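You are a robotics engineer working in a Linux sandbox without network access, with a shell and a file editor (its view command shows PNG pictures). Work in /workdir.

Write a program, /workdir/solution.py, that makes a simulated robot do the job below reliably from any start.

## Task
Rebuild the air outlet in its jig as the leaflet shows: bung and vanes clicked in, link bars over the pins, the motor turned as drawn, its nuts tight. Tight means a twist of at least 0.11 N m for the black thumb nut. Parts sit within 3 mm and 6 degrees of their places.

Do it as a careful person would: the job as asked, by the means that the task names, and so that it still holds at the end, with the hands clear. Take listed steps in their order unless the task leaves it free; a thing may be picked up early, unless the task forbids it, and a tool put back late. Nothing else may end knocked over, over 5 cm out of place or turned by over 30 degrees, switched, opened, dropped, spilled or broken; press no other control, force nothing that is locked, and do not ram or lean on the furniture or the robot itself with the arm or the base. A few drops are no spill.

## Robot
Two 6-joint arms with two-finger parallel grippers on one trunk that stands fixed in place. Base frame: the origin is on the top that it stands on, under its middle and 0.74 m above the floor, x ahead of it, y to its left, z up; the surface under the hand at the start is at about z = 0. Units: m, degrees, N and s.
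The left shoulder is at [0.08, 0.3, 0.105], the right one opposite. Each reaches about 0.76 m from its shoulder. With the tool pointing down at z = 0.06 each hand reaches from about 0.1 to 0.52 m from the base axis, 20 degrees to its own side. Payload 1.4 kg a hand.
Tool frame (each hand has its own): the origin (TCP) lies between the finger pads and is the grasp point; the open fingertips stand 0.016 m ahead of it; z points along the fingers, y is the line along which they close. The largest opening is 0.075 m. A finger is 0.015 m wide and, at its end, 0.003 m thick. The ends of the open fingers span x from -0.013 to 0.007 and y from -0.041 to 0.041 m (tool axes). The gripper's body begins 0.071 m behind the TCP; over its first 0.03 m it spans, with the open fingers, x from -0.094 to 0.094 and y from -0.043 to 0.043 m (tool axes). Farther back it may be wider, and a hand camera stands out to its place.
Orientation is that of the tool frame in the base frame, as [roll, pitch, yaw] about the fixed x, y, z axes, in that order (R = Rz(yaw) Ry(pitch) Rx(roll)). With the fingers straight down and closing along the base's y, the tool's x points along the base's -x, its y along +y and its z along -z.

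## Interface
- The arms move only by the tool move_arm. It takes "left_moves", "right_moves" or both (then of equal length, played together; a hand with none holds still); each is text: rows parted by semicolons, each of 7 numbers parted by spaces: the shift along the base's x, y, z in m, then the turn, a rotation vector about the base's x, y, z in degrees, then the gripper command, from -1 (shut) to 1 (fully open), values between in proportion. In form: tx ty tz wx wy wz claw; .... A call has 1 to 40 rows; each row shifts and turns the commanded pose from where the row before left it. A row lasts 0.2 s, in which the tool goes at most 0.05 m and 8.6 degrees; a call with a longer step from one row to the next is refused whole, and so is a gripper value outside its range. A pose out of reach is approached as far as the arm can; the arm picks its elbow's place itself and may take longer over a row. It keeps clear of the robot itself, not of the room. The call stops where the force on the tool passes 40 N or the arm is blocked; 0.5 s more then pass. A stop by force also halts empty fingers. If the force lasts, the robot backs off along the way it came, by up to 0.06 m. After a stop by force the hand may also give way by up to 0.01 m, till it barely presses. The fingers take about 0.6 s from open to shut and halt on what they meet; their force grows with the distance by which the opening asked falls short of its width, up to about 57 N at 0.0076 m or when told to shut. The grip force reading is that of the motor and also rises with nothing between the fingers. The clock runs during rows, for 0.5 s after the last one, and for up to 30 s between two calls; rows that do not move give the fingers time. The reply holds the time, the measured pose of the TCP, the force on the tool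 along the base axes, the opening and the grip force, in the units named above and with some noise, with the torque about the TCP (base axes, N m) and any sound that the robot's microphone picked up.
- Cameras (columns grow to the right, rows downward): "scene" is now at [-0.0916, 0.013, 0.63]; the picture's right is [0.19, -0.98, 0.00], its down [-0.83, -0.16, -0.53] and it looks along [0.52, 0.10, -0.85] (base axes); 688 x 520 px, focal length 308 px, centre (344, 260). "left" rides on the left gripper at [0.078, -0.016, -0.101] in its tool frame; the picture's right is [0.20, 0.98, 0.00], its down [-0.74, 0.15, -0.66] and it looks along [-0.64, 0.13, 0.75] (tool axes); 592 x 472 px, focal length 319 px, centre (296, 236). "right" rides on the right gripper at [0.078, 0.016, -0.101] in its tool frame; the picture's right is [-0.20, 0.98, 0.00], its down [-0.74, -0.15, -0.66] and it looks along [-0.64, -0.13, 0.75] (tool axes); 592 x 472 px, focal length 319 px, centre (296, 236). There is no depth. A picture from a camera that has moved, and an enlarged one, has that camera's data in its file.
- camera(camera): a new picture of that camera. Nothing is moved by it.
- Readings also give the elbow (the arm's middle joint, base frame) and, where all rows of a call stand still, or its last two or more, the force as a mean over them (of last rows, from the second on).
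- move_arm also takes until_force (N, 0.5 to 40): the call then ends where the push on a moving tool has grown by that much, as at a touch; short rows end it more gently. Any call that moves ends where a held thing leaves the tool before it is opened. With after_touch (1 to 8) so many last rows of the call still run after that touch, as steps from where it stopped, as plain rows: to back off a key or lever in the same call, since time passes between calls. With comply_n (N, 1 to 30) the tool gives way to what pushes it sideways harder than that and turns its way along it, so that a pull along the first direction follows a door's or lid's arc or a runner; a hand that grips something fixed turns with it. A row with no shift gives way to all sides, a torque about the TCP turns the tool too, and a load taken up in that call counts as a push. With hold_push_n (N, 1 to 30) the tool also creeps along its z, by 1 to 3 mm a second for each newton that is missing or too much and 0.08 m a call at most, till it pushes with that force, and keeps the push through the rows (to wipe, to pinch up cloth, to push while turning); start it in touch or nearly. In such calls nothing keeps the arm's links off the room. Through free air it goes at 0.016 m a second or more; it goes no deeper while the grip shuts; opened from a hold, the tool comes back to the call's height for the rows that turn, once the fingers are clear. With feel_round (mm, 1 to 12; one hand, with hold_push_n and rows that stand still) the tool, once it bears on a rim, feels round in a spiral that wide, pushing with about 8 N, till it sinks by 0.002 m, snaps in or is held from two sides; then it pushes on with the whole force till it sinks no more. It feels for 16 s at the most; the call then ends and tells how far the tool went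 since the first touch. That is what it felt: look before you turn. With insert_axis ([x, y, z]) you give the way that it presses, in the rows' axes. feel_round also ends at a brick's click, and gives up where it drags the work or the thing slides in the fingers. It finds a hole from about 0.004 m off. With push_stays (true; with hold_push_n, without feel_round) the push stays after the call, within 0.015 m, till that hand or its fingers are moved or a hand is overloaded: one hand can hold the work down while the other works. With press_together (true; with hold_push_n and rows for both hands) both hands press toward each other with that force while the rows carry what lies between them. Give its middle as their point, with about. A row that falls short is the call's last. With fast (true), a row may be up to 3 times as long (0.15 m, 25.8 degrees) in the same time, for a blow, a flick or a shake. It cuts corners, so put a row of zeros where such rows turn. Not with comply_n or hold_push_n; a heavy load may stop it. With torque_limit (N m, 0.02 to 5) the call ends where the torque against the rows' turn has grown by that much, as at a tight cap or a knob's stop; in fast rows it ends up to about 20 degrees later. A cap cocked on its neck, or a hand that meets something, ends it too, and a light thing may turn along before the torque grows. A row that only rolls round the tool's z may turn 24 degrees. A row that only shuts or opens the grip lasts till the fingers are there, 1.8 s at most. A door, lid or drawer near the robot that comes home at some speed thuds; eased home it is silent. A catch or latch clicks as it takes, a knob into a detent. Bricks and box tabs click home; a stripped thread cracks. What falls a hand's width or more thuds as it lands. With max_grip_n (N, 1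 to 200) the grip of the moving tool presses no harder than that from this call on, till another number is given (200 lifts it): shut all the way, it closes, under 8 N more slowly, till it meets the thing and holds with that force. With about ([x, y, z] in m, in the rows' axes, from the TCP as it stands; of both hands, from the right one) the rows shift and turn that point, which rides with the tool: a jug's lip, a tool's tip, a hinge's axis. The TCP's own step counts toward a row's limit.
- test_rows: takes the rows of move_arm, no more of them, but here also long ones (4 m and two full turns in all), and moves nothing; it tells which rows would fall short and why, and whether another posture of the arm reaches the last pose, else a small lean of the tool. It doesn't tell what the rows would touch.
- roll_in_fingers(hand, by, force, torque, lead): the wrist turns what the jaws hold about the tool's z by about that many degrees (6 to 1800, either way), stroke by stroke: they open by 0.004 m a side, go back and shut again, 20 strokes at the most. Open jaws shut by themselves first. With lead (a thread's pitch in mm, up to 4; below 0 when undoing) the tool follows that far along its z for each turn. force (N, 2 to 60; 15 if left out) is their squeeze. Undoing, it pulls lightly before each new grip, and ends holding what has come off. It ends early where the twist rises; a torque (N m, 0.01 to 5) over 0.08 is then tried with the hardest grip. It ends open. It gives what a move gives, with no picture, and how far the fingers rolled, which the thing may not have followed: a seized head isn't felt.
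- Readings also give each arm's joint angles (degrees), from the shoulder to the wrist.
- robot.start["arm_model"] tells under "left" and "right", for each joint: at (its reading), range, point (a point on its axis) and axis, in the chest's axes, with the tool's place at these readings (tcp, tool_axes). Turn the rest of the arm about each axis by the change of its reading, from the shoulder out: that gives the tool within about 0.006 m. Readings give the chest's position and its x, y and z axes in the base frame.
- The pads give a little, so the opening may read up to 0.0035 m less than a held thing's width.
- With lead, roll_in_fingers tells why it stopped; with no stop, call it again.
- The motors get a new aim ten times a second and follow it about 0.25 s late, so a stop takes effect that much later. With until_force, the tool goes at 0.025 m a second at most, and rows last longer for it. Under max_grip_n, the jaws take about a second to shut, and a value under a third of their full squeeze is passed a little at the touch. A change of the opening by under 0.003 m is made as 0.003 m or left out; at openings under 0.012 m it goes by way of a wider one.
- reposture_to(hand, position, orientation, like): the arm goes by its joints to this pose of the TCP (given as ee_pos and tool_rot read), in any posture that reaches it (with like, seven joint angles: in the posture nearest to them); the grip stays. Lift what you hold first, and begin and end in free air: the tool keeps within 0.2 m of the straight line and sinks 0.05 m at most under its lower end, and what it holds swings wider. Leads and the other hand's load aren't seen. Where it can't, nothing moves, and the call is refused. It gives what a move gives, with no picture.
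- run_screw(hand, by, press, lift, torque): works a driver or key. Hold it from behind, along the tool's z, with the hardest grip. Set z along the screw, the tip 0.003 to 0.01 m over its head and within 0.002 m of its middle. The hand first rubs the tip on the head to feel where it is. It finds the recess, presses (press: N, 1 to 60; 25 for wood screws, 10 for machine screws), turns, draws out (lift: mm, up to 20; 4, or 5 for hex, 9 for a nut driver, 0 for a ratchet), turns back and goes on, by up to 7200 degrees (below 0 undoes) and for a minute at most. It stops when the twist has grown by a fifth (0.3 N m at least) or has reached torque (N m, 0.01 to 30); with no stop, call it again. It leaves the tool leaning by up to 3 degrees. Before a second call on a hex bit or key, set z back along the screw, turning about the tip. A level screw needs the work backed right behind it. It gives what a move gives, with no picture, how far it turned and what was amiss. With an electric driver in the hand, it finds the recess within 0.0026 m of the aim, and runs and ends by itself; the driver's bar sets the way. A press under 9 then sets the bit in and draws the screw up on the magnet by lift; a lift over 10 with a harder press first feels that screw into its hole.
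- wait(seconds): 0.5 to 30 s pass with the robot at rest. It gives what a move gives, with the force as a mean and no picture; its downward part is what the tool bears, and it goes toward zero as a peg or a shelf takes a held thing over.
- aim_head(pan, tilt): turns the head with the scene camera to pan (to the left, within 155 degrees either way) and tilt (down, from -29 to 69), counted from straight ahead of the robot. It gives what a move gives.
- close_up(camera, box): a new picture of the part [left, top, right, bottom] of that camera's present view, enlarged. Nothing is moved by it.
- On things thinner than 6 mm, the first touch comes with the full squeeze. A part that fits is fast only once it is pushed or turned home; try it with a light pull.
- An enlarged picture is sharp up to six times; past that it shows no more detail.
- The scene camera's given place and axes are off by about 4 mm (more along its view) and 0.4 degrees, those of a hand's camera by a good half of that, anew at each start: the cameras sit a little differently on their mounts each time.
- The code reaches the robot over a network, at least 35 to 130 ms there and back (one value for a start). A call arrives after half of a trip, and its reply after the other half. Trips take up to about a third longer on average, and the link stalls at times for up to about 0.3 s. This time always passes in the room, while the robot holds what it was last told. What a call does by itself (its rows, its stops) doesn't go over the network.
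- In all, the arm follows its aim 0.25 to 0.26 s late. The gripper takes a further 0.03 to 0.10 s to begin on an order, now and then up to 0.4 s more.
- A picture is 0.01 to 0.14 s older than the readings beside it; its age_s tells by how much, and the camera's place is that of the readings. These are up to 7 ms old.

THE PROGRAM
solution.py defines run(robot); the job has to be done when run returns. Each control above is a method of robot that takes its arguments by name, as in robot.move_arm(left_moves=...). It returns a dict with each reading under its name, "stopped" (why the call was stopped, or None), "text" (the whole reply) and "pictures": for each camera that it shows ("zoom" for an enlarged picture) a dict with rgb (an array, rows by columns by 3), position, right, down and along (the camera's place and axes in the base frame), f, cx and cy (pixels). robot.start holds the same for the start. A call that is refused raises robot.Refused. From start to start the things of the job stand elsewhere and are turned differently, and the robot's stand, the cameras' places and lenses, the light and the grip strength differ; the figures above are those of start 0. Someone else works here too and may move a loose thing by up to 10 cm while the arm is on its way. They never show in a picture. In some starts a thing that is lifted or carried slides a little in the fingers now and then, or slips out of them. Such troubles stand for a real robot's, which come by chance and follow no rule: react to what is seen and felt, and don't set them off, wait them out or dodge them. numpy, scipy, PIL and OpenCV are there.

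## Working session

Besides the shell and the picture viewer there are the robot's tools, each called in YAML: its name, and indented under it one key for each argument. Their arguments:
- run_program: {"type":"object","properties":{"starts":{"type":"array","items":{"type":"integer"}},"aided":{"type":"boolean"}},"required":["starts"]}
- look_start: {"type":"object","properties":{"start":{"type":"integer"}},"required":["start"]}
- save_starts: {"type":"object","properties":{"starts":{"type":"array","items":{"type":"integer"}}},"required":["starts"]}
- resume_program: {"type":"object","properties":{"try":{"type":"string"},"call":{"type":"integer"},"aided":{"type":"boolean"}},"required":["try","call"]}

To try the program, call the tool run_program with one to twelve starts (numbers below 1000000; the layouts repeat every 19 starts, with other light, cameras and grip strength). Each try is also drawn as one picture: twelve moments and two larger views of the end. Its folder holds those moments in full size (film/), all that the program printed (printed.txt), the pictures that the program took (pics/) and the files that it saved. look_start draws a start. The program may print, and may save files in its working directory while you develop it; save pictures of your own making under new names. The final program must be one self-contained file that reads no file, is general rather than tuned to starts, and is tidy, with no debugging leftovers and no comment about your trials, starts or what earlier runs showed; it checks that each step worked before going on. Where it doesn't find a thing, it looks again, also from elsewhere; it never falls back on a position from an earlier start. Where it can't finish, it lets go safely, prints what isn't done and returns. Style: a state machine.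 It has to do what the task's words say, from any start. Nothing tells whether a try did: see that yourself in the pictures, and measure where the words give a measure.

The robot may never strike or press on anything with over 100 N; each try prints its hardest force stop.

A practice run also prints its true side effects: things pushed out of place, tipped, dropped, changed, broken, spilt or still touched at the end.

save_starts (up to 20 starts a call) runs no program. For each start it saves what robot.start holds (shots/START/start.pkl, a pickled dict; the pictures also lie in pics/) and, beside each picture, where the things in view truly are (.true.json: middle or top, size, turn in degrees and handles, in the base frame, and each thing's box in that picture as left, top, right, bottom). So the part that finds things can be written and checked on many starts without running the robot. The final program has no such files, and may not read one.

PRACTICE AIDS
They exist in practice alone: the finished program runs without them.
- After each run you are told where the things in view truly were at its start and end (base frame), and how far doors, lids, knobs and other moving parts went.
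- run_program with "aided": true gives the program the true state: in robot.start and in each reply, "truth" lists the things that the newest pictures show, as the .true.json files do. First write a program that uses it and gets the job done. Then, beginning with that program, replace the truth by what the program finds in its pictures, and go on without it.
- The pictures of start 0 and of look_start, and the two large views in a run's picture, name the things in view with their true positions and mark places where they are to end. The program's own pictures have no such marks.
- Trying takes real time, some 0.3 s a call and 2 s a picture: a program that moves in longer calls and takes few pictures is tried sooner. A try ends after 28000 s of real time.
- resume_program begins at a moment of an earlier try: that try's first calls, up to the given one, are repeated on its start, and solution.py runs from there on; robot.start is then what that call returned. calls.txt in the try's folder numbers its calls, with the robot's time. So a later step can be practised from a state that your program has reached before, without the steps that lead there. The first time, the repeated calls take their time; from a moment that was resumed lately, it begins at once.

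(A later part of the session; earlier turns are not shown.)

```bash
cd /workdir && cat src/e_arm.py
```

```text
# ----------------------------------------------------------------------------- arms

class Setback(Exception):
    """Something did not go as it should."""


class Stopped(Setback):
    """The robot ended a move early."""


class Chain:
    """Kinematics of one arm.  The methods take any number of postures at once."""

    USED = [0, 1, 3, 4, 5, 6]
    JOINTS = np.array([(0, 0, 0), (20, 0, 105), (20, 0, 369), (-40, 0, 614), (-40, 0, 688), (-40, 0, 688)]) * MM
    WRIST = np.array([-44, 0, -166.3]) * MM

    def __init__(self, start, side, foot=np.eye(4), tip=np.eye(4)):
        model = start["arm_model"][side]
        self.sign = 1 if side == "left" else -1
        self.range = np.radians(model["range"])[self.USED]
        self.foot = shift(*np.round(model["point"][0][:2], 3)) @ foot
        self.points = apply(self.foot, self.JOINTS)
        self.axes = np.array([-self.sign * EZ, EY, EY, EY, -self.sign * EX, EY]) @ self.foot[:3, :3].T
        self.upright = self.foot @ pose(self.JOINTS[5], rot(self.sign * EX * 90 * DEG)) @ pose(-self.WRIST) @ tip
        self.twists = np.zeros((6, 4, 4))
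        self.twists[:, :3, :3] = np.cross(np.eye(3), self.axes[:, None])
        self.twists[:, :3, 3] = np.cross(self.points, self.axes)

    def links(self, q):
        """How each link has moved from the upright posture."""
        angle = np.asarray(q)[..., None, None]
        t = np.eye(4) + np.sin(angle) * self.twists + (1 - np.cos(angle)) * (self.twists @ self.twists)
        for k in range(1, 6):
            t[..., k, :, :] = t[..., k - 1, :, :] @ t[..., k, :, :]
        return t

    def tool(self, q):
        return self.links(q)[..., 5, :, :] @ self.upright

    def joints(self, links):
        return np.einsum("...kij,kj->...ki", links[..., :3, :3], self.points) + links[..., :3, 3]

    def jacobian(self, q):
        links = self.links(q)
        tool = links[..., 5, :, :] @ self.upright
        axes = np.einsum("...kij,kj->...ki", links[..., :3, :3], self.axes)
        swing = np.cross(axes, tool[..., None, :3, 3] - self.joints(links))
        return tool, np.concatenate([swing, axes], -1).swapaxes(-1, -2)

    def balls(self, q, gap, load=np.zeros((0, 4))):
        """Middles and radii of the balls that cover the arm, its gripper and a load (balls in tool axes)."""
        links = self.links(q)
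        frames = [links[..., k, :, :] @ self.foot for k in range(5)] + [links[..., 5, :, :] @ self.upright]
        groups = [np.multiply(g, (MM, MM * self.sign, MM, MM)) for g in LINK_BALLS + [GRIPPER_BALLS]]
        groups += [FINGER_BALLS, load]
        middles = [g[:, :3] @ t[..., :3, :3].swapaxes(-1, -2) + t[..., None, :3, 3]
                   for g, t in zip(groups, frames + frames[-1:] * 2)]
        middles[6] += np.multiply.outer(gap, np.sign(FINGER_BALLS[:, 1:2]) / 2) * frames[5][..., None, :3, 1]
        return np.concatenate(middles, -2), np.concatenate(groups)[:, 3]

    def solve(self, goals):
        """Joint angles for tool poses, elbow up, and how far they keep from their limits."""
        moved = inv(self.foot) @ goals @ inv(self.upright) @ self.foot
        x, y, z = np.moveaxis(moved[..., :3, :3] @ self.JOINTS[5] + moved[..., :3, 3], -1, 0)
        bearing = np.arctan2(y, x)
        c, s = np.cos(bearing)[..., None], np.sin(bearing)[..., None]
        first, second, third = np.moveaxis(moved[..., :3, :3], -2, 0) * -self.sign
        first, second = c * first + s * second, c * second - s * first
        pitch = np.arctan2(first[..., 1], third[..., 1])
        sway = np.arccos(np.clip(-self.sign * second[..., 1], -1, 1))
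        roll = np.arctan2(second[..., 0], -second[..., 2])
        shoulder, elbow, knuckle, wrist = self.JOINTS[1:5] @ (1, 0, 1j)
        upper, fore = elbow - shoulder, knuckle - elbow
        reach = np.hypot(x, y) + 1j * z - (wrist - knuckle) * np.exp(-1j * pitch) - shoulder
        cosine = (abs(reach) ** 2 - abs(upper) ** 2 - abs(fore) ** 2) / abs(2 * upper * fore)
        bend = np.angle(fore / upper) + np.arccos(np.clip(cosine, -1, 1))
        lean = np.angle((upper + fore * np.exp(-1j * bend)) / reach)
        q = np.stack([-self.sign * bearing, lean, bend, wrap(pitch - lean - bend), sway, roll], -1)
        room = np.minimum(q - self.range[:, 0], self.range[:, 1] - q).min(-1)
        return q, np.minimum(room, 2 * (0.96 - cosine))


class Calibration:
    """How an arm differs from its readings, learnt from its camera's views of the frame.

    The unknowns, six each: the place of its foot, that of its tip, the joints' offsets,
    their sag, which grows with the tool's lever, and a rest that fades as the arm moves on.
    """

    PLAY = np.array([0.19, 0.07, 0.07, 0.07, 0.16, 0.08]) * DEG
    REST = 0.12 * DEG

    def __init__(self, start, side):
        self.start, self.side = start, side
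        self.chain = Chain(start, side)
        self.foot = self.chain.foot
        self.x = np.zeros(30)
        self.doubt = block_diag(spread(11, 11, 7, 0.7, 0.7, 0.9), spread(0.5, 0.5, 0.5, 0.2, 0.2, 0.2),
                                *(np.eye(6) * v ** 2 for v in (2 * DEG, 1.5 * DEG, self.REST)))
        self.slack = np.zeros(6)

    def error(self, q, slack):
        offsets, sag, rest = self.x[12:].reshape(3, 6)
        return offsets + sag * self.chain.jacobian(q)[1][..., 2, :] + rest - self.PLAY * slack

    def moved(self, by):
        self.slack = np.clip(self.slack + by / self.PLAY, -1, 1)
        kept = np.exp(-np.abs(by).max() / (30 * DEG))
        self.x[24:] *= kept
        self.doubt[24:] *= kept
        self.doubt[:, 24:] *= kept
        self.doubt[24:, 24:] += np.eye(6) * (1 - kept ** 2) * self.REST ** 2

    def expect(self, q, mount, thing):
        """A thing's pose in the camera's axes, and how it changes with the unknowns."""
        def motion(origin):
            return adjoint(inv(thing) @ origin)

        tool, jacobian = self.chain.jacobian(q + self.error(q, self.slack))
        joints = motion(pose(tool[:3, 3])) @ jacobian
        return inv(tool @ mount) @ thing, -np.hstack([motion(self.foot), motion(tool), joints,
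                                                      joints * jacobian[2], joints])

    def observe(self, q, mount, frame, fit):
        noise = fit.covariance + spread(0.05, 0.05, 0.05, 0.02, 0.02, 0.02)
        before = self.x
        for _ in range(3):
            seen, slope = self.expect(q, mount, frame)
            gain = self.doubt @ slope.T @ np.linalg.inv(slope @ self.doubt @ slope.T + noise)
            self.x = before + gain @ (as_six(inv(seen) @ fit.pose) + slope @ (self.x - before))
            self.chain = Chain(self.start, self.side, offset(self.x[:6]), offset(self.x[6:12]))
        self.doubt = self.doubt - gain @ slope @ self.doubt
        self.doubt = (self.doubt + self.doubt.T) / 2


class Arm:
    """One arm: what it reads, what it was last told, and how its joints trail that.

    A joint comes to rest a dead band short of its aim, so each aim is set that much
    ahead of the angle wanted.  The band and a bias are learnt from every free move.
    Tool poses given to or by an arm are true ones, as far as the calibration knows.
    """

    BAND = np.array([0.5, 1.1, 1.0, 1.5, 1.15, 0.95]) * DEG
    STIFFNESS = np.array([80, 80, 80, 10, 10, 10])

    def __init__(self, robot, side):
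        self.robot, self.side = robot, side
        self.motors, self.calibration = Chain(robot.start, side), Calibration(robot.start, side)
        self.q, self.claw = np.radians(robot.start[side + "_joint angles"])[Chain.USED], 1.0
        self.lag = np.c_[np.zeros(6), self.BAND]
        self.lag_doubt = np.eye(2) * (self.BAND[:, None, None] * 0.4) ** 2
        self.clicked = False
        self.take(robot.start)
        self.aim = self.motors.tool(self.q)

    def take(self, reply):
        """Takes the readings; the finer ones of the tool's place sharpen the angles."""
        q = np.radians(reply[self.side + "_joint angles"])[Chain.USED]
        tool, jacobian = self.motors.jacobian(q)
        swing, miss = jacobian[:3], reply[self.side + "_ee_pos"] - tool[:3, 3]
        self.set_angles(q + swing.T @ np.linalg.solve(swing @ swing.T + 0.02 * np.eye(3), miss))
        self.gap = reply[self.side + "_finger_gap"]
        self.torque = np.array(reply[self.side + "_wrist_torque"])
        self.clicked |= any(word in str(reply.get("heard")) for word in ("snap", "click"))
        self.reply = reply

    def set_angles(self, q):
        self.calibration.moved(q - self.q)
        self.q = q

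    @property
    def chain(self):
        return self.calibration.chain

    def true_angles(self):
        return self.q + self.calibration.error(self.q, self.calibration.slack)

    def tool(self):
        return self.chain.tool(self.true_angles())

    def balls(self):
        return self.chain.balls(self.true_angles(), self.gap)

    def postures(self, tools):
        path, room = self.chain.solve(np.array(tools))
        if room.min() < 0:
            raise Setback("the %s arm does not reach there" % self.side)
        return path

    def steer(self, goal, step=6 * MM, **options):
        """Moves the tool along a straight line."""
        first = self.tool()
        move, twist = goal[:3, 3] - first[:3, 3], rotvec(goal @ inv(first))
        n = int(max(np.linalg.norm(move) / step, np.linalg.norm(twist) * 0.2 / step)) + 1
        self.follow(self.postures([pose(first[:3, 3] + s * move, rot(s * twist) @ first[:3, :3])
                                   for s in np.arange(1, n + 1) / n]), **options)

    def travel(self, way):
        """Goes from posture to posture, slowing down at each."""
        path = []
        for a, b in zip(way, way[1:]):
            tips = self.chain.tool(np.linspace(a, b, 6))[:, :3, 3]
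            length = np.linalg.norm(np.diff(tips, axis=0), axis=1).sum()
            s = np.linspace(0, 1, int(max(length / 0.022, np.abs(b - a).max() / (5 * DEG))) + 3)[1:, None]
            path += list(a + (b - a) * (s - 0.11 * np.sin(2 * np.pi * s)))
        self.follow(np.array(path), rest=3)

    def send(self, aims, **options):
        """Moves the aim through some poses."""
        rows = []
        for aim in aims:
            move, twist = aim[:3, 3] - self.aim[:3, 3], rotvec(aim @ inv(self.aim)) / DEG
            n = int(max(np.linalg.norm(move) / 0.048, np.linalg.norm(twist) / 8.3)) + 1
            row = np.r_[move / n, twist / n, self.claw].round(5)
            rows += [" ".join("%.5f" % v for v in row)] * n
            self.aim = pose(self.aim[:3, 3] + n * row[:3], rot(n * row[3:6] * DEG) @ self.aim[:3, :3])
        for k in range(0, len(rows), 40):
            self.take(self.robot.move_arm(**{self.side + "_moves": ";".join(rows[k:k + 40])}, **options))
            stopped = self.reply["stopped"]
            if stopped:
                self.lose_aim("the measured one" in stopped)
                raise Stopped(stopped)

    def lose_aim(self, at_tool):
        """After a stop the aim is where the tool is, or else it is set there."""
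        self.aim = self.motors.tool(self.q)
        if not at_tool:
            self.take(self.robot.reposture_to(
                hand=self.side, position=self.aim[:3, 3].tolist(), like=self.reply[self.side + "_joint angles"],
                orientation=Rotation.from_matrix(self.aim[:3, :3]).as_euler("xyz", degrees=True).tolist()))
        self.lag[:, 0] = 0
        self.lag_doubt[:, 0, 0] += (1.5 * self.BAND) ** 2

    def follow(self, path, rest=2, free=True, **options):
        """Goes through true postures, with all joints starting and arriving together."""
        begin = self.true_angles()
        steps = np.diff(np.vstack([begin, path]), axis=0)
        ways = np.clip(steps * min(len(steps), 4) / (0.12 * DEG), -1, 1) ** 3
        slack = self.calibration.slack + (ways - self.calibration.slack) * np.abs(ways)
        angles = path - self.calibration.error(self.q + path - begin, slack)
        leads = self.lag[:, 0] + self.lag[:, 1] * ways
        aims = np.vstack([self.q + leads[0], angles + leads] + [angles[-1] + leads[-1]] * rest)
        aims = np.clip(aims, *(self.chain.range + (0.01, -0.01)).T)
        before = self.q
        self.send(self.motors.tool(aims), **options)
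        if free:
            last_leg = np.abs(np.sum(steps * (np.cumprod((steps * steps[-1] > 0)[::-1], 0)[::-1]), 0))
            self.learn(aims[-1], ways[-1], np.minimum(last_leg, np.abs(self.q - before) + last_leg / 2),
                       np.abs(steps).sum(0))

    def press(self, goal, force, point=None):
        """Leans on something: aims as far past a tool pose as gives a force (N) at a point."""
        wanted = self.postures(goal)
        tool, jacobian = self.chain.jacobian(wanted)
        lever = np.zeros(3) if point is None else point - tool[:3, 3]
        give = jacobian.T @ np.r_[force, np.cross(lever, force)] / self.STIFFNESS
        ways = np.linalg.lstsq(jacobian, np.r_[unit(force), 0, 0, 0], rcond=0.01)[0] * 2 * MM
        lead = self.lag[:, 0] + self.lag[:, 1] * np.clip(ways / (0.12 * DEG), -1, 1) ** 3
        aim = self.motors.tool(self.q + wanted - self.true_angles() + give + lead)
        self.send([self.aim @ offset(as_six(inv(self.aim) @ aim) * s) for s in (1 / 3, 2 / 3, 1, 1)])

    def learn(self, aim, ways, last_leg, travel):
        for j in range(6):
            doubt, h = self.lag_doubt[j], np.array([1.0, ways[j]])
            doubt += np.diag([0.02, 0.015]) * self.BAND[j] ** 2 * min(travel[j] / (5 * DEG) + 0.15, 1.5)
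            if abs(ways[j]) == 1 and last_leg[j] > 0.15 * DEG:
                noise = (0.1 * self.BAND[j]) ** 2 * (1 + (0.5 * DEG / last_leg[j]) ** 2)
                miss = aim[j] - self.q[j] - h @ self.lag[j]
                gain = doubt @ h / max(h @ doubt @ h + noise, (miss / 3) ** 2)
                self.lag[j] += gain * miss
                doubt -= np.outer(gain, h @ doubt)
        self.lag[:, 1] = np.clip(self.lag[:, 1], 0.3 * self.BAND, 2.2 * self.BAND)

    def grip(self, gap, **options):
        self.claw = float(np.clip(2 * gap / OPEN - 1, -1, 1))
        self.send([self.aim] * 2, **options)


class Eye:
    """A camera.  On a hand, its true place follows from the calibration and from its fingers."""

    def __init__(self, robot, name, arm=None):
        self.robot, self.name, self.arm = robot, name, arm
        self.whole = Picture(robot.start["pictures"][name])
        self.cast = self.whole.cast()
        if arm:
            self.mount = self.told_mount = inv(arm.motors.tool(arm.q)) @ self.whole.pose
            self.whole.mask(fingers(0.04).at(inv(self.mount)), 5 * MM)

    def pose(self):
        return self.arm.tool() @ self.mount if self.arm else self.whole.pose

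    def look(self, points=None, most=4.0):
        """A new picture, enlarged so far that it just holds the points (base axes)."""
        size = self.whole.size
        if points is not None:
            pixels = np.clip(self.whole.project(apply(inv(self.pose()), points)), 0, size)
            low, high = pixels.min(0), pixels.max(0)
            half = size / 2 * max(np.max((high - low) / size), 1 / most)
            middle = np.clip((low + high) / 2, half, size - half)
        if points is None or half[0] > 0.45 * size[0]:
            picture = Picture(self.robot.camera(camera=self.name)["pictures"][self.name])
        else:
            frame = [int(v) for v in np.r_[middle - half, middle + half]]
            picture = Picture(self.robot.close_up(camera=self.name, box=frame)["pictures"]["zoom"])
        picture.tints -= np.float32(self.cast)
        if self.arm:
            self.arm.set_angles(self.arm.motors.solve(picture.pose @ inv(self.told_mount))[0])
            picture.pose = self.pose()
            picture.hide(fingers(self.arm.gap).at(inv(self.mount)))
        return picture

    def find_mount(self):
        """Finds where the camera sits from its view of the open fingers."""
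        shape, told = fingers(self.arm.gap), inv(self.told_mount)
        picture = self.look(apply(self.arm.tool(), np.array([(0, -52, 22), (0, 52, 22), (0, 0, -20)]) * MM))
        picture.cover = Shape()
        doubt = spread(2.5, 2.5, 2.5, 0.25, 0.25, 0.25)
        fits = [fit_shape(shape, [picture], told @ shift(*start), doubt, reach=(20, 12, 8, 4, 3), prior=told)
                for start in 3 * MM * np.vstack([(0, 0, 0), np.eye(3), -np.eye(3)])]
        fit = max(fits, key=lambda f: f.support)
        if fit.support > 0.6:
            self.mount = inv(fit.pose)
        return fit.support > 0.6

    def find_frame(self, picture, frame, obstacles=None):
        """Fits the frame in a picture just taken and, if it fits, learns from that."""
        calibration = self.arm.calibration
        guess, slope = calibration.expect(self.arm.q, self.mount, frame)
        doubt = slope @ calibration.doubt @ slope.T
        wide = 4 * doubt + spread(2, 2, 2, 1, 1, 1)
        fit = fit_shape(FRAME.shape, [picture], guess, wide, obstacles, (10, 6, 4, 3))
        if fit.support < 0.8 or np.trace(doubt[:3, :3]) > (5 * MM) ** 2:
            other = locate(FRAME, picture, guess, doubt + spread(2, 2, 2, 0.7, 0.7, 0.7), obstacles, 2500)
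            other = fit_shape(FRAME.shape, [picture], other.pose, wide, obstacles, (4, 3))
            fit = max(fit, other, key=lambda f: f.support)
        self.last = fit
        if fit.support < 0.65 or fit.count < 40:
            return False
        calibration.observe(self.arm.q, self.mount, frame, fit)
        picture.pose = self.pose()
        return True
```

```bash
cd /workdir && cat src/f_kinds.py src/g_world.py src/i_scout.py
```

```text
# ----------------------------------------------------- kinds of things, ways to hold them

def hand(point, yaw=0.0, tilt=0.0):
    """A tool pose that points down, but for a tilt ahead about the line along which it closes."""
    return pose(point, rot(EZ * yaw) @ rot(-EY * tilt) @ np.diag([-1.0, 1.0, -1.0]))


class Grasp:
    """The pads meet at a point of the part, some depth ahead of the TCP (mm, degrees)."""

    def __init__(self, point, depth, yaw, tilt, width, cost, roll=0, flat=True):
        self.width, self.cost, self.flat = width * MM, cost, flat
        self.pads = pose(np.multiply(point, MM)) @ turn(EX, roll * DEG) @ hand((0, 0, 0), yaw * DEG, tilt * DEG)
        self.pose = self.pads @ shift(z=-depth * MM)
        self.opening = np.clip(self.width + 18 * MM, 34 * MM, OPEN)

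    def spares(self, shape):
        """Whether the shut fingers keep off a shape of the part."""
        balls = finger_balls(self.width)
        return shape.distance(apply(self.pose, balls[:, :3]), balls[:, 3]).min() > 1 * MM


class Kind:
    """What is known beforehand of a kind of thing.

    downs: the ways in which it can lie, the usual one first.  turns: how many turns about
    its z look alike.  entry: how far over its seat it first meets the work.  push: the most
    that it is pushed home with (N).
    """

    def __init__(self, name, model, count, downs=(-EZ,), turns=1, grasps=(), entry=0.0, push=0, clicks=False):
        self.name, self.model, self.count, self.push, self.clicks = name, model, count, push, clicks
        self.grasps, self.entry, self.round = list(grasps), entry * MM, turns > 2
        self.symmetries = flat_pose(0, 0, 0, np.arange(turns) * 2 * np.pi / turns)
        corners = model.shape.triangles.reshape(-1, 3)
        self.corners = corners[ConvexHull(corners).vertices]
        self.dots = np.r_[dots(model.shape, 50)[0], self.corners[::len(self.corners) // 16 + 1]]
        self.middle, self.size = (corners.min(0) + corners.max(0)) / 2, np.ptp(corners, axis=0).max()
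        self.rests = []
        for down in unit(downs):
            axis = EY if abs(down[2]) > 0.99 else unit(np.cross(down, -EZ))
            rest = turn(axis, np.arccos(-down[2]))
            self.rests.append(shift(*-apply(rest, self.middle)[:2], -apply(rest, self.corners)[:, 2].min()) @ rest)

    def laid(self, placed):
        """The pose turned into one of the ways to lie, if it is nearly in one."""
        if self.round:
            placed = placed @ turn(EZ, np.arctan2(placed[2, 1], placed[2, 0]))
        for rest in self.rests:
            up = placed[:3, :3] @ rest[2, :3]
            if up[2] > np.cos(6 * DEG):
                middle = apply(placed, self.middle)
                return pose(middle, rot(np.cross(up, EZ))) @ pose(-middle) @ placed
        return placed

    def doubt(self, placed, *values):
        """Covariance in own axes of errors of the middle along and about the base's axes (mm, degrees)."""
        change = adjoint(pose(self.middle))
        return change @ spread(*values, of=placed) @ change.T

    def around(self, placed, margin):
        """Points that enclose the thing with a margin."""
        ways = np.r_[np.eye(3), -np.eye(3)]
        return (apply(placed, self.corners)[:, None] + margin * ways).reshape(-1, 3)


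def loaded_rack(holders):
    vanes = [("black", 2, dots(join(BLADE.at(t) for t in holders), 60))] if holders else []
    return Model(RACK.shape + join(VANE_BODY.at(t) for t in holders), *RACK.patches, *vanes)


TILTS = list(range(-180, 180, 15))
FRAMES = Kind("frame", FRAME, 1)
LEAFLETS = Kind("leaflet", LEAFLET, 1)
RACKS = Kind("vane board", loaded_rack(HOLDERS), 2)
RAIL_BOARDS = Kind("link board", RAILS, 1, turns=2)
TRAYS = Kind("motor board", TRAY, 1)
BUNGS = Kind("bung", BUNG, 1, (-EZ, (-4, 0, 1), (-2, 0, -1), EZ), 24,
             [Grasp((0, 0, 21), 11, 0, t, 16, abs(t - 7.5) / 30, flat=False) for t in TILTS], 10.6, 33, True)
VANES = Kind("vane", VANE, 8, ((0, 14, 1), (0, -14, 1)), 1,
             [Grasp((-4, 0, 39), 7, yaw, t, 3.2, abs(t - 12) / 25 + yaw / 180)
              for yaw in (0, 180) for t in range(-20, 51, 5)], 10.4, 29, True)
BARS = Kind("link bar", BAR, 2, (-EZ,), 2,
            [Grasp((0, y, 5.5 + abs(t) / 25), 12, -90, t, 12, abs(t - 5) / 30 + abs(y - 3) / 25)
             for y in (3, -35, 41) for t in range(-25, 46, 10)], 14, 13)
MOTORS = Kind("motor", MOTOR, 1, (-EZ, EZ), 1,
              filter(lambda grasp: grasp.spares(PLUG),
                     [Grasp((0, 0, 19.5), 11, yaw, t, 35, abs(t) / 30, flat=False)
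                      for yaw in range(0, 360, 12) for t in range(-24, 41, 8)]), 14.2, 9)
NUTS = Kind("nut", NUT, 2, (-EX, EZ, -EZ), 24,
            [Grasp((0, 0, 18.5), 11, 0, t, 18, 0, flat=False) for t in TILTS + [-48, -51, -54, -67, 132, 129, 126, 113]]
            + [Grasp((0, 0, 11.5), 11, 0, 0, 23, 2, roll) for roll in (90, -90)], 9.3, 5)
BOARD_KINDS = (RACKS, RAIL_BOARDS, TRAYS)
KINDS = (FRAMES, LEAFLETS, *BOARD_KINDS, BARS, MOTORS, BUNGS, NUTS, VANES)

# The leaflet's steps, in their order: what goes where in the frame's axes.
# A nut is put on where its thread begins, and wound down from there.
THREAD = 3.5
LEAFLET_STEPS = (
    [("drain bung", BUNGS, shift(*np.r_[DRAIN, DECK - 10.6] * MM))]
    + [("vane %d" % (k + 1), VANES, shift(0, y * MM, DECK * MM)) for k, y in enumerate(SLOTS)]
    + [("link bar %d" % (k + 1), BARS, shift(PIN * MM, np.mean(SLOTS[4 * k:4 * k + 4]) * MM, (DECK + 40) * MM))
       for k in (0, 1)]
    + [("motor", MOTORS, shift(*np.r_[WELL, DECK - 11] * MM))]
    + [("nut %d" % (k + 1), NUTS, shift(x * MM, WELL[1] * MM, (DECK + EAR - 11 + THREAD) * MM))
       for k, x in enumerate(STUDS)])

# ------------------------------------------------------------------------ the world

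class Thing:
    """Something on the table; its pose is None while it isn't known.

    A vane that still stands on its board knows that board and its holder there.
    What has strayed may lie in any way.
    """

    def __init__(self, kind, board=None, holder=None):
        self.kind, self.board, self.holder = kind, board, holder
        self.pose = None
        self.fitted = self.strayed = False

    @property
    def middle(self):
        return apply(self.pose, self.kind.middle)

    def shape(self):
        return (RACK if self.kind is RACKS else self.kind.model).shape.at(self.pose)


class World:
    """The things of the job, and a map of the table in cells."""

    CELL = 0.02
    XS, YS = np.arange(0.02, 0.85, CELL), np.arange(-0.96, 0.97, CELL)
    CELLS = np.stack([*np.meshgrid(XS, YS, indexing="ij"), np.zeros((len(XS), len(YS)))], -1)
    LEVELS = np.array([0, 5, 8, 17, DECK]) * MM

    def __init__(self):
        self.things = [Thing(kind) for kind in KINDS if kind is not VANES for _ in range(kind.count)]
        self.things += [Thing(VANES, board, holder) for board in self.lost(RACKS) for holder in HOLDERS]
        self.table, self.bare = np.zeros((2,) + self.CELLS.shape[:2], bool)
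        self.interest = np.ones(self.table.shape)

    def known(self, *kinds):
        return [thing for thing in self.things if thing.kind in (kinds or KINDS) and thing.pose is not None]

    def lost(self, *kinds):
        return [thing for thing in self.things if thing.kind in (kinds or KINDS) and thing.pose is None
                and not thing.board]

    @property
    def frame(self):
        return self.things[0].pose

    def model(self, thing):
        """What a thing looks like: a board of vanes with those that are still on it."""
        if thing.kind is RACKS:
            return loaded_rack([vane.holder for vane in self.things if vane.board is thing])
        return thing.kind.model

    def shapes(self, without=(), near=None, within=0.2):
        """The known things as obstacles; given a point, only those round it."""
        return join(thing.shape().mute() for thing in self.known() if thing not in without and (
            near is None or np.linalg.norm(thing.middle - near) < within + thing.kind.size / 2))

    def move(self, thing, placed):
        """Gives a thing its pose, or None, and with a board the vanes on it."""
        thing.pose = placed
        for vane in self.things:
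            if vane.board is thing:
                vane.pose = None if placed is None else placed @ vane.holder

    def forget(self, thing, round_):
        """Notes that a thing is not where it was, and must be somewhere round a point."""
        self.move(thing, None)
        thing.strayed = True
        self.interest = 0.02 + np.exp(-0.5 * np.sum((self.CELLS - round_)[..., :2] ** 2, 2) / 0.1 ** 2)

    def settle(self, kind, placed, eye):
        """Moves a pose along the line of sight till it rests on what is under it."""
        placed = kind.laid(placed)
        way = apply(placed, kind.middle) - eye
        low = apply(placed, kind.corners)[:, 2].min()
        ground = join(thing.shape() for thing in self.known(FRAMES, *BOARD_KINDS))
        for height in sorted(self.LEVELS, key=lambda z: abs(z - low)) if kind.grasps else [0]:
            moved = pose(way * (height - low) / way[2]) @ placed
            gap = ground.distance(apply(moved, kind.dots)).min()
            if not kind.grasps or (gap > -2 * MM and (height == 0 or gap < 2 * MM)):
                return moved
        return placed

    def walls(self):
        """How far the table is known to reach: ahead, to the right and to the left."""
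        xs, ys = (values[self.table.sum(axis) >= 5] for axis, values in ((1, self.XS), (0, self.YS)))
        return xs.max(initial=0.66), ys.min(initial=-0.46), ys.max(initial=0.46)

    def inside(self, points, margin=0.08):
        """Which points lie on the table, or so little beyond what is known of it."""
        far, right, left = self.walls()
        x, y = points[..., 0], points[..., 1]
        return (x > 0.01) & (x < far + margin) & (y > right - margin) & (y < left + margin)

    def note_table(self, picture):
        """Notes which cells a picture shows, and which of them as bare table."""
        seen = apply(inv(picture.pose), self.CELLS)
        pixels = picture.project(seen)
        shown = picture.shows(pixels, 3) & (picture.sample(pixels, picture.covered)[..., 0] == 0)
        shown &= np.linalg.norm(seen, axis=2) < picture.f / 250
        table = shown & (picture.sample(pixels, picture.colour("table", 1))[..., 0] > 0.7)
        self.table |= table
        self.bare = np.where(shown, table, self.bare)
        self.interest *= 1 - 0.9 * shown * sharpness(seen, picture.f)

    def free_spots(self, without):
        """Middles of bare patches of the table, with the room round each."""
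        points = self.CELLS + (0, 0, 0.004)
        gone = without.shape().distance(points) < 0.015
        room = np.minimum(ndimage.distance_transform_edt(np.pad(self.bare | gone, 1))[1:-1, 1:-1] * self.CELL,
                          self.shapes([without]).distance(points, most=0.12))
        return self.CELLS[room > 0.055], room[room > 0.055]


def sharpness(seen, f):
    """How well a camera makes out small things at some points in its axes, from 0 to 1."""
    return np.minimum(1, (f / 850 / np.linalg.norm(seen, axis=-1)) ** 3)



# -------------------------------------------------------------------- finding things

class Scout:
    """Finds things in the cameras' pictures and keeps the world up to date."""

    def __init__(self, world, arms):
        self.world, self.arms = world, arms

    def obstacles(self, picture, thing, placed):
        """What may hide a thing, in the camera's axes."""
        company = [other for other in self.world.things if thing in (other, other.board)]
        return self.world.shapes(company, apply(placed, thing.kind.middle)).at(inv(picture.pose))

    def take_bearings(self, eye, picture, without=()):
        """Corrects an arm's calibration by the frame, if its picture shows that."""
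        if self.world.frame is None:
            return False
        obstacles = self.world.shapes([self.world.things[0], *without], self.world.frame[:3, 3], 0.05)
        return eye.find_frame(picture, self.world.frame, obstacles.at(inv(picture.pose)))

    def fit(self, picture, thing, guesses, *doubts):
        """The best pose of a thing near one of some guesses, or None if it isn't there."""
        kind, model, to_camera = thing.kind, self.world.model(thing), inv(picture.pose)
        fits = [locate(model, picture, to_camera @ guess, kind.doubt(guess, *doubts),
                       self.obstacles(picture, thing, guess)) for guess in guesses]
        best = int(np.argmax([fit.merit for fit in fits]))
        placed = picture.pose @ fits[best].pose
        if kind.round:
            placed = placed @ turn(EZ, -as_six(inv(guesses[best]) @ placed)[5])
        return placed if self.trusts(kind, fits[best]) else None

    @staticmethod
    def trusts(kind, fit):
        return fit.support > (0.6 if kind is MOTORS else 0.8) and fit.count >= 20 and fit.support + fit.colour > 1.15

    def check(self, eye, thing, margin, *doubts, flip=False):
        """Looks whether a thing is near where it is thought to be, and notes just where."""
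        whole = thing.board or thing
        picture = eye.look((whole if flip else thing).kind.around((whole if flip else thing).pose, margin))
        if thing.fitted:
            self.take_bearings(eye, picture)
        guesses = [whole.pose]
        if flip and len(whole.kind.symmetries) == 1:
            guesses.append(pose(whole.middle) @ turn(EZ, np.pi) @ pose(-whole.middle) @ whole.pose)
        placed = self.fit(picture, whole, guesses, *doubts)
        if placed is not None:
            self.world.move(whole, placed)
        return placed is not None

    def survey(self, eye):
        """Takes a picture and looks all over it for what is missing.  Tells whether it shows the frame."""
        world, picture = self.world, eye.look()
        framed = eye.arm and self.take_bearings(eye, picture)
        for middles, radii in [arm.balls() for arm in self.arms] + [(MAST_BALLS[:, :3], MAST_BALLS[:, 3])]:
            picture.hide_balls(middles, radii)
        world.note_table(picture)
        in_view = picture.covered
        for kind in KINDS:
            for thing in world.lost(kind):
                picture.covered = in_view.copy()
                picture.mask(join(other.shape() for other in world.known() if other.kind.grasps or not kind.grasps
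                                  or other.kind is LEAFLETS).at(inv(picture.pose)), 4 * MM)
                if not self.spot(eye, picture, thing):
                    break
        return framed

    def spot(self, eye, picture, thing):
        """Scans a picture for a thing's colours, and takes a closer look at the likeliest places."""
        world, kind = self.world, thing.kind
        rests = kind.rests if thing.strayed else kind.rests[:1]
        found = [hit for rest in rests for hit in scan(world.model(thing), picture, rest, world.inside)]
        found = [guess for score, guess in sorted(found, key=lambda hit: -hit[0])[:12] if score > 0.45]
        for _ in range(3):
            if not found:
                break
            middle = apply(found[0], kind.middle)
            same = [np.linalg.norm(apply(guess, kind.middle) - middle) < 0.4 * kind.size for guess in found]
            guesses = [guess for guess, near in zip(found, same) if near][:4]
            found = [guess for guess, near in zip(found, same) if not near]
            close = picture if kind.size > 0.3 else eye.look(kind.around(guesses[0], 0.03), 5)
            width = 3 + 40 * kind.size
            placed = self.fit(close, thing, guesses, width, width, 4, 1, 1, 3 + 0.3 / kind.size)
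            if placed is None:
                continue
            placed = world.settle(kind, placed, picture.pose[:3, 3])
            if all(np.linalg.norm(other.middle - apply(placed, kind.middle)) > min(0.025 + 0.1 * kind.size, 0.035)
                   for other in world.known(kind)):
                world.move(thing, placed)
                return True
        return False
```

```bash
cd /workdir && cat src/h_plan.py exp/dbg.py exp/surv.py build.py
```

```text
# ------------------------------------------------------------------------- planning

class Space:
    """The room that one arm has among the things, the walls and the rest of the robot."""

    MARGIN, FLOOR = 0.018, 0.06
    NO_LOAD = np.zeros((0, 4))
    SIGHT = unit((-78, 0, 101))

    def __init__(self, world, arm, other, posture, without=(), caution=1.0):
        self.arm, self.chain, self.caution = arm, arm.chain, caution
        far, right, left = world.walls()
        middles, radii = other.chain.balls(posture, other.gap)
        balls = np.r_[np.c_[middles, radii][radii > 0.012], [(*other.chain.tool(posture)[:3, 3], 0.05)], MAST_BALLS]
        self.solids = join([world.shapes(without), solid((far + 0.02, -2, 0), (2, 2, 2)),
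                            solid((-2, -2, 0), (2, right, 2)), solid((-2, left, 0), (2, 2, 2))]
                           + [BASE_PLATE.at(a.chain.foot) for a in (arm, other)]
                           + [solid(ball[:3] - ball[3], ball[:3] + ball[3], ball[3]) for ball in balls])

    def clearance(self, q, gap, load=NO_LOAD, floor=0.0):
        """How far postures keep from everything; the farther from the fingertips, the more is allowed for."""
        middles, radii = self.chain.balls(q, gap, load)
        trunk, moving = sum(map(len, LINK_BALLS[:2])), sum(map(len, LINK_BALLS))
        own = np.linalg.norm(middles[..., moving:, None, :] - middles[..., None, :trunk, :], axis=-1)
        own = (own - radii[moving:, None] - radii[:trunk]).min((-1, -2))
        middles, radii = middles[..., 3:, :], radii[3:] + self.caution * np.minimum(0.35 * radii[3:], 6 * MM) - 0.5 * MM
        return np.min([self.solids.distance(middles, radii).min(-1), (middles[..., 2] - radii).min(-1) - floor, own], 0)

    def rate(self, tools, openings, widths, rise):
        """The cost of working at tool poses, to be left backward when empty and upward when loaded."""
        stages = np.array([tools, tools @ shift(z=-0.03), shift(z=rise) @ tools, standoff(tools)])
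        q, room = self.chain.solve(stages)
        room = room.min(0)
        ok = room > 3 * DEG
        cost = np.full(ok.shape, np.inf)
        openings, widths = (np.broadcast_to(x, ok.shape)[ok] for x in (openings, widths))
        clear = np.full(ok.sum(), 0.03)
        for stage, gap in ((0, openings), (0, widths), (1, openings), (2, widths)):
            left = clear > 0
            clear[left] = np.minimum(clear[left], self.clearance(q[stage][ok][left], gap[left]))
        reach = np.linalg.norm(tools[ok][:, :2, 3] - self.chain.points[0, :2], axis=1)
        slant = np.arccos(-tools[ok][:, 2, :3] @ self.SIGHT)
        excess = np.array([1 - clear / (4 * MM), 1 - room[ok] / (15 * DEG), 7 * (reach - 0.35), slant / (15 * DEG) - 4])
        cost[ok] = np.where(clear > 0, np.maximum(0, excess).sum(0), np.inf)
        return cost

    def viewpoints(self):
        """Postures, clear of everything, from which to look round."""
        x, y, _ = self.chain.points[0]
        q, room = self.chain.solve(np.array([
            hand((x + reach * np.cos(bearing), y + reach * np.sin(bearing), height), bearing + yaw * DEG, tilt * DEG)
            for bearing in np.arange(-90, 91, 15) * DEG for reach in (0.16, 0.24, 0.32, 0.42)
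            for height, tilt in ((0.125, -5), (0.15, 8), (0.21, 24)) for yaw in (-80, -40, 0, 40, 80)]))
        q = q[room > 5 * DEG]
        return q[self.clearance(q, OPEN, floor=self.FLOOR) > self.MARGIN + 0.005]

    def raised(self, q):
        """Postures over a given one, the higher ones tipped up as far as need be."""
        tool, jacobian = self.chain.jacobian(q)
        goals = [[pose(tool[:3, 3] + (0, 0, up), rot(-tip * DEG * jacobian[3:, 1]) @ tool[:3, :3])
                  for tip in (0, 8, 16, 25, 35, 50)] for up in (0.025, 0.05, 0.08, 0.11, 0.15)]
        found, room = self.chain.solve(np.array(goals))
        return [row[ok][0] for row, ok in zip(found, room > 4 * DEG) if ok.any()]

    def route(self, goal, gap, load):
        """Postures through which the arm gets to a goal, well clear of everything, or None."""
        floor = self.FLOOR
        ends = np.array([self.arm.true_angles(), goal])
        tips = self.chain.tool(ends)[:, :3, 3]
        random = np.random.default_rng(0)
        draws = ends[0] + random.choice([0, 0.5, 1], (150, 1)) * (ends[1] - ends[0])
        draws += random.normal((0, -12, 0, -5, 0, 0), (12, 12, 15, 12, 8, 15), draws.shape) * DEG
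        draws = np.clip(draws, *(self.chain.range + (0.1, -0.1)).T)
        draws = draws[(draws[:, 2] > 35 * DEG) & (self.clearance(draws, gap, load, floor) > self.MARGIN)]
        nodes = np.array([*ends, *self.raised(ends[0]), *self.raised(ends[1]), *draws[:50]])
        lengths = np.linalg.norm((nodes[:, None] - nodes) * (1, 1.2, 1, 0.6, 0.5, 0.3), axis=2) + 0.05

        def free(a, b, share):
            qs = np.linspace(a, b, int(np.abs(b - a).max() / (2 * DEG)) + 3)
            away = np.linalg.norm(self.chain.tool(qs)[:, None, :3, 3] - tips, axis=2)
            for height, start, slope in ((floor, above, 0.6), (-1, beside, 0.3)):
                need = np.minimum(self.MARGIN, (start - 2 * MM + slope * away).min(1))
                if np.any(self.clearance(qs, gap, load, height) < np.where(need > 0, share * need, need)):
                    return False
            return True

        above, beside = self.clearance(ends, gap, load, floor), self.clearance(ends, gap, load, -1)
        for share in (1, 0.3):
            graph, known = lengths.copy(), set()
            for _ in range(250):
                before = dijkstra(graph, indices=1, return_predecessors=True)[1]
                if before[0] < 0:
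                    break
                way = [0]
                while way[-1] != 1:
                    way.append(before[way[-1]])
                for a, b in zip(way, way[1:]):
                    if (a, b) not in known and not free(nodes[a], nodes[b], share):
                        graph[a, b] = graph[b, a] = 0
                        break
                    known.add((a, b))
                else:
                    return nodes[way]
        return None


def standoff(tools):
    """From where a part is first looked at before it is taken."""
    return shift(z=0.022) @ tools @ shift(z=-0.025)


class Move:
    """One carry: which arm takes a part how, and where it puts it."""

    def __init__(self, arm, grasp, taken, put, final, cost):
        self.arm, self.grasp, self.taken, self.put, self.final, self.cost = arm, grasp, taken, put, final, cost


def plan_move(world, spaces, thing, seat, hold=None):
    """The first carry of the cheapest way to bring a part to its seat, or None.

    Where no grasp suits both places, the part is set down on the way, once or more.
    A part in the hand goes on as it is held; with no seat it is only set down.
    """
    kind = thing.kind
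    ways = [(space, grasp) for space in spaces for grasp in kind.grasps]
    poses, openings, widths, own = (np.array([getattr(g, k) for g in kind.grasps])
                                    for k in ("pose", "opening", "width", "cost"))

    def rate(places, rise):
        """For each place and way: the cost, and the turn of the part that gives it."""
        tools = places[:, None, None] @ kind.symmetries[:, None] @ poses
        costs = [space.rate(tools, openings, widths, rise) + own / 2 for space in spaces]
        if hold:
            space = next(space for space in spaces if space.arm is hold.arm)
            costs.append(space.rate(places[:, None, None] @ kind.symmetries[:, None] @ inv(hold.pose),
                                    hold.grasp.opening, hold.grasp.width, rise))
        costs = np.concatenate(costs, 2)
        return costs.min(1), costs.argmin(1)

    (start,), (start_turn,) = rate(thing.pose[None], 0.02)
    if hold:
        ways.append((None, hold.grasp))
        start = np.r_[np.full(len(ways) - 1, np.inf), 0]
    places = (thing.pose if seat is None else seat)[None]
    costs, turns = rate(places, kind.entry + 0.012)
    ahead = np.array([np.inf if seat is None else 0])
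    if np.isfinite(start).any() and (start + costs[0]).min() + ahead[0] > 3.5:
        spots, spot_costs = relay_places(world, thing)
        for batch in spots:
            more = rate(batch, 0.02)
            places, costs, turns = np.r_[places, batch], np.r_[costs, more[0]], np.r_[turns, more[1]]
        spot_costs = np.r_[0, spot_costs] + 2.5
        ahead = np.r_[ahead, spot_costs[1:] + (50 if hold else np.inf)]
        for _ in range(3):
            holding = (costs + ahead[:, None]).min(0)
            holding[len(spaces) * len(poses):] = np.inf
            ahead[1:] = np.minimum(ahead, spot_costs + (costs + holding).min(1))[1:]
    total = start + costs + ahead[:, None]
    place, way = np.unravel_index(total.argmin(), total.shape)
    if not np.isfinite(total.min()):
        return None
    space, grasp = ways[way]
    return Move(space.arm if space else hold.arm, grasp, kind.symmetries[start_turn[way]],
                places[place] @ kind.symmetries[turns[place, way]], place == 0, total.min())


def relay_places(world, thing):
    """Poses in which a part may be set down on bare table, spot by spot, and their costs."""
    kind = thing.kind
    points, room = world.free_spots(thing)
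    merit = np.minimum(room, 0.1) - 0.15 * np.abs(np.hypot(points[:, 0] - 0.06, abs(points[:, 1]) - 0.3) - 0.28)
    merit -= 0.1 * np.abs(points[:, 1])
    others = world.shapes([thing])
    batches, costs = [], []
    while len(points) and len(batches) < 8:
        best = merit.argmax()
        yaws = np.arange(0, 360, 30) * DEG
        found = [(flat_pose(*points[best], yaw) @ rest, 0.7 * k - 10 * merit[best] + 1)
                 for k, rest in enumerate(kind.rests)
                 for yaw in (yaws[:-(-12 // len(kind.symmetries))] if abs(rest[2, 2]) > 0.99 else yaws)]
        found = [(t, cost) for t, cost in found if others.distance(apply(t, kind.dots)).min() > 0.02]
        if found:
            batches.append(np.array([t for t, _ in found]))
            costs += [cost for _, cost in found]
        keep = np.linalg.norm(points - points[best], axis=1) > 0.09
        points, merit = points[keep], merit[keep]
    return batches, np.array(costs)
# ---- development hooks (never part of the final program)
import pickle,time,sys
np.set_printoptions(precision=1,suppress=True,linewidth=200)
LOGF=open('log.txt','w'); T0=time.time(); DUMP=[]; NOTE=[0]; JOB=[None]; SAVE=[True]
def L(*a):
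    j=JOB[0]; print('%4d'%CALLS[0],*a,file=LOGF,flush=True)
def six(T): return as_six(T)*np.r_[[1000]*3,[1/DEG]*3]
def note(tag,pic,*items):
    im=np.ascontiguousarray((255*(pic.rgb[:,:,::-1]/255.)**.6).astype(np.uint8))
    for sh,T in items:
        o=Outline(sh,T,pic,step=4,most=3000)
        for p,b in zip(np.round(o.pixels).astype(int),o.border): im[p[1],p[0]]=(0,0,255) if b else (0,255,255)
    NOTE[0]+=1; cv2.putText(im,'%d c%d %s'%(NOTE[0],CALLS[0],tag),(4,14),0,.5,(0,255,255),1); cv2.imwrite('n%03d.jpg'%NOTE[0],im,[1,88]); return 'n%03d'%NOTE[0]
CALLS=[0]
class Counted:
    def __init__(s,r): s.r=r; s.start=r.start; s.Refused=r.Refused
    def __getattr__(s,n):
        def f(**k):
            r=getattr(s.r,n)(**k); CALLS[0]+=1
            if r.get('heard') or r.get('stopped'): L('   !!',r.get('heard'),r.get('stopped'))
            return r
        return f
_look=Eye.look
def look(s,*a,**k):
    p=_look(s,*a,**k); p.call=CALLS[0]; p.eye=s; return p
Eye.look=look
_locate=locate
def locate(model,picture,guess,doubt,obstacles=None,tries=1000):
    f=_locate(model,picture,guess,doubt,obstacles,tries); who=sys._getframe(1).f_code.co_name
    LAST.append((model,picture,guess,f)); return f
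LAST=[]
_fit=Scout.fit
def fit(s,picture,thing,guesses,*doubts):
    LAST.clear(); r=_fit(s,picture,thing,guesses,*doubts); m,p,g,f=max(LAST,key=lambda x:x[3].merit); T=p.pose@f.pose
    L('   fit',thing.kind.name,'OK' if r is not None else 'NO','sup %.2f n%d col %.2f'%(f.support,f.count,f.colour),'at',apply(T,thing.kind.middle)*1000,'yaw %.0f up %.2f'%(yaw_of(T)/DEG,T[2,2]),'moved',six(inv(g)@f.pose),note(thing.kind.name,p,(m.shape,f.pose)))
    DUMP.append(dict(what='fit',call=p.call,eye=p.eye.name,cast=p.eye.cast,pose=p.pose,kind=thing.kind.name,T=T,sup=f.support,n=f.count,col=f.colour,ok=r is not None,doubts=doubts,guesses=guesses)); return r
Scout.fit=fit
_ff=Eye.find_frame
def ff(s,picture,frame,obstacles=None):
    t=s.arm.tool(); ok=_ff(s,picture,frame,obstacles); f=s.last; u=s.arm.tool()
    L('   frame',ok,'%.2f n%d'%(f.support,f.count),'tcp moved',(u[:3,3]-t[:3,3])*1000,rotvec(u@inv(t))/DEG,note('frame',picture,(FRAME.shape,f.pose)) if not ok or f.support<.85 else ''); return ok
Eye.find_frame=ff
_nt=World.note_table
def nt(s,p):
    _nt(s,p); DUMP.append(dict(what='survey',call=p.call,eye=p.eye.name,cast=p.eye.cast,pose=p.pose,covered=np.packbits(p.covered))); L('  survey',p.eye.name,p.pose[:3,3]*1000,'walls',np.array(s.walls())*1000,'lost',[t.kind.name for t in s.lost()])
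World.note_table=nt
_lal=Job.look_at_load
def lal(s,*d):
    h=s.hold; H=h.pose; LAST.clear(); r=_lal(s,*d); fs=[x for x in LAST if x[0] is h.thing.kind.model]; p=fs[0][1]
    L('   held',' '.join('%.2f/%.2f'%(x[3].support,x[3].colour) for x in fs),'shift',(h.placed()[:3,3]-(h.arm.tool()@H)[:3,3])*1000,rotvec(inv(H)@h.pose)/DEG,note('held',p,(fs[0][0].shape,inv(s.eye.mount)@h.pose)))
    DUMP.append(dict(what='held',call=p.call,eye=p.eye.name,cast=p.eye.cast,pose=p.pose,kind=h.thing.kind.name,H0=H,H=h.pose,mount=s.eye.mount,gap=h.arm.gap,pads=h.grasp.pads,grasp=h.grasp.pose)); return r
Job.look_at_load=lal
def where(j):
    a=j.arm; r=a.reply; o='F%s gap %.1f'%(np.array(r[a.side+'_ft_force']),a.gap*1000)
    if j.hold and j.move: d=j.hold.placed()@inv(j.move.put); o='off %s %s '%((j.hold.placed()[:3,3]-j.move.put[:3,3])*1000,rotvec(d)/DEG)+o
    return o
for _n in ('steer','press'):
    def _w(f,n):
        def g(s,goal,*a,**k):
            f(s,goal,*a,**k); t=s.tool(); L('     ',n,('%.0f'%np.linalg.norm(a[0])) if n=='press' else (t[:3,3]-goal[:3,3])*1000,where(JOB[0]))
        return g
    setattr(Arm,_n,_w(getattr(Arm,_n),_n))
_send=Arm.send
def send(s,aims,**k):
    try: _send(s,aims,**k)
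    finally:
        if sys._getframe(1).f_code.co_name=='tighten' or 'torque_limit' in k and 0: L('      twist',s.torque*100,'yaw %.1f'%(yaw_of(s.tool())/DEG))
Arm.send=send
for _s in State:
    if _s is State.DONE: continue
    def _w(f,n):
        def g(s):
            JOB[0]=s; L(s.step.name,n,'t%.0f real%.0f'%(s.arm.reply['time_s'],time.time()-T0),s.arm.side,where(s))
            try: r=f(s)
            except Exception as e: L('  SETBACK',repr(e)); raise
            finally: pickle.dump(DUMP,open('dump.pkl','wb'))
            if n=='plan' and r in (State.PICK,State.INSERT,State.SET_DOWN):
                m=s.move; L('  move',m.arm.side,'final' if m.final else 'relay','cost %.1f'%m.cost,'to',m.put[:3,3]*1000,'lean %.0f>%.0f'%tuple(np.arccos(-(T@m.grasp.pose)[2,2])/DEG for T in (s.step.thing.pose,m.put)))
            if n=='wind': L('      torque',s.drag[-1:],'z %.2f'%(s.step.thing.pose[2,3]*1000))
            return r
        return g
    setattr(Job,_s.name.lower(),_w(getattr(Job,_s.name.lower()),_s.name.lower()))
def run(robot):
    j=Job(Counted(robot)); j.run(); print('calls',CALLS[0],'real %.0f'%(time.time()-T0))
def _stop(s):
    w=s.world
    for t in w.things:
        if not t.board: L('WORLD',t.kind.name,None if t.pose is None else (t.middle*1000,round(yaw_of(t.pose)/DEG)))
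    pickle.dump(dict(things=[(t.kind.name,t.pose) for t in w.things],table=w.table,bare=w.bare),open('world.pkl','wb'))
    print('lost',[t.kind.name for t in w.lost()])
    l=w.known(LEAFLETS)
    if l:
        for a in s.arms: s.use(a); s.travel(s.PARK)
        cv2.imwrite('leaf.png',s.scene.look(LEAFLETS.around(l[0].pose,.01),6).rgb[:,:,::-1])
    return State.DONE
Job.choose=_stop
"""python3 build.py [exp.py] : src/* (+ experiment) -> solution.py"""
import glob,sys
s=''.join(open(f).read() for f in sorted(glob.glob('/workdir/src/*.py')))
for f in sys.argv[1:]: s+='\n\n'+open(f).read()
open('/workdir/solution.py','w').write(s); compile(s,'solution.py','exec'); print(len(s.splitlines()),'lines')
```

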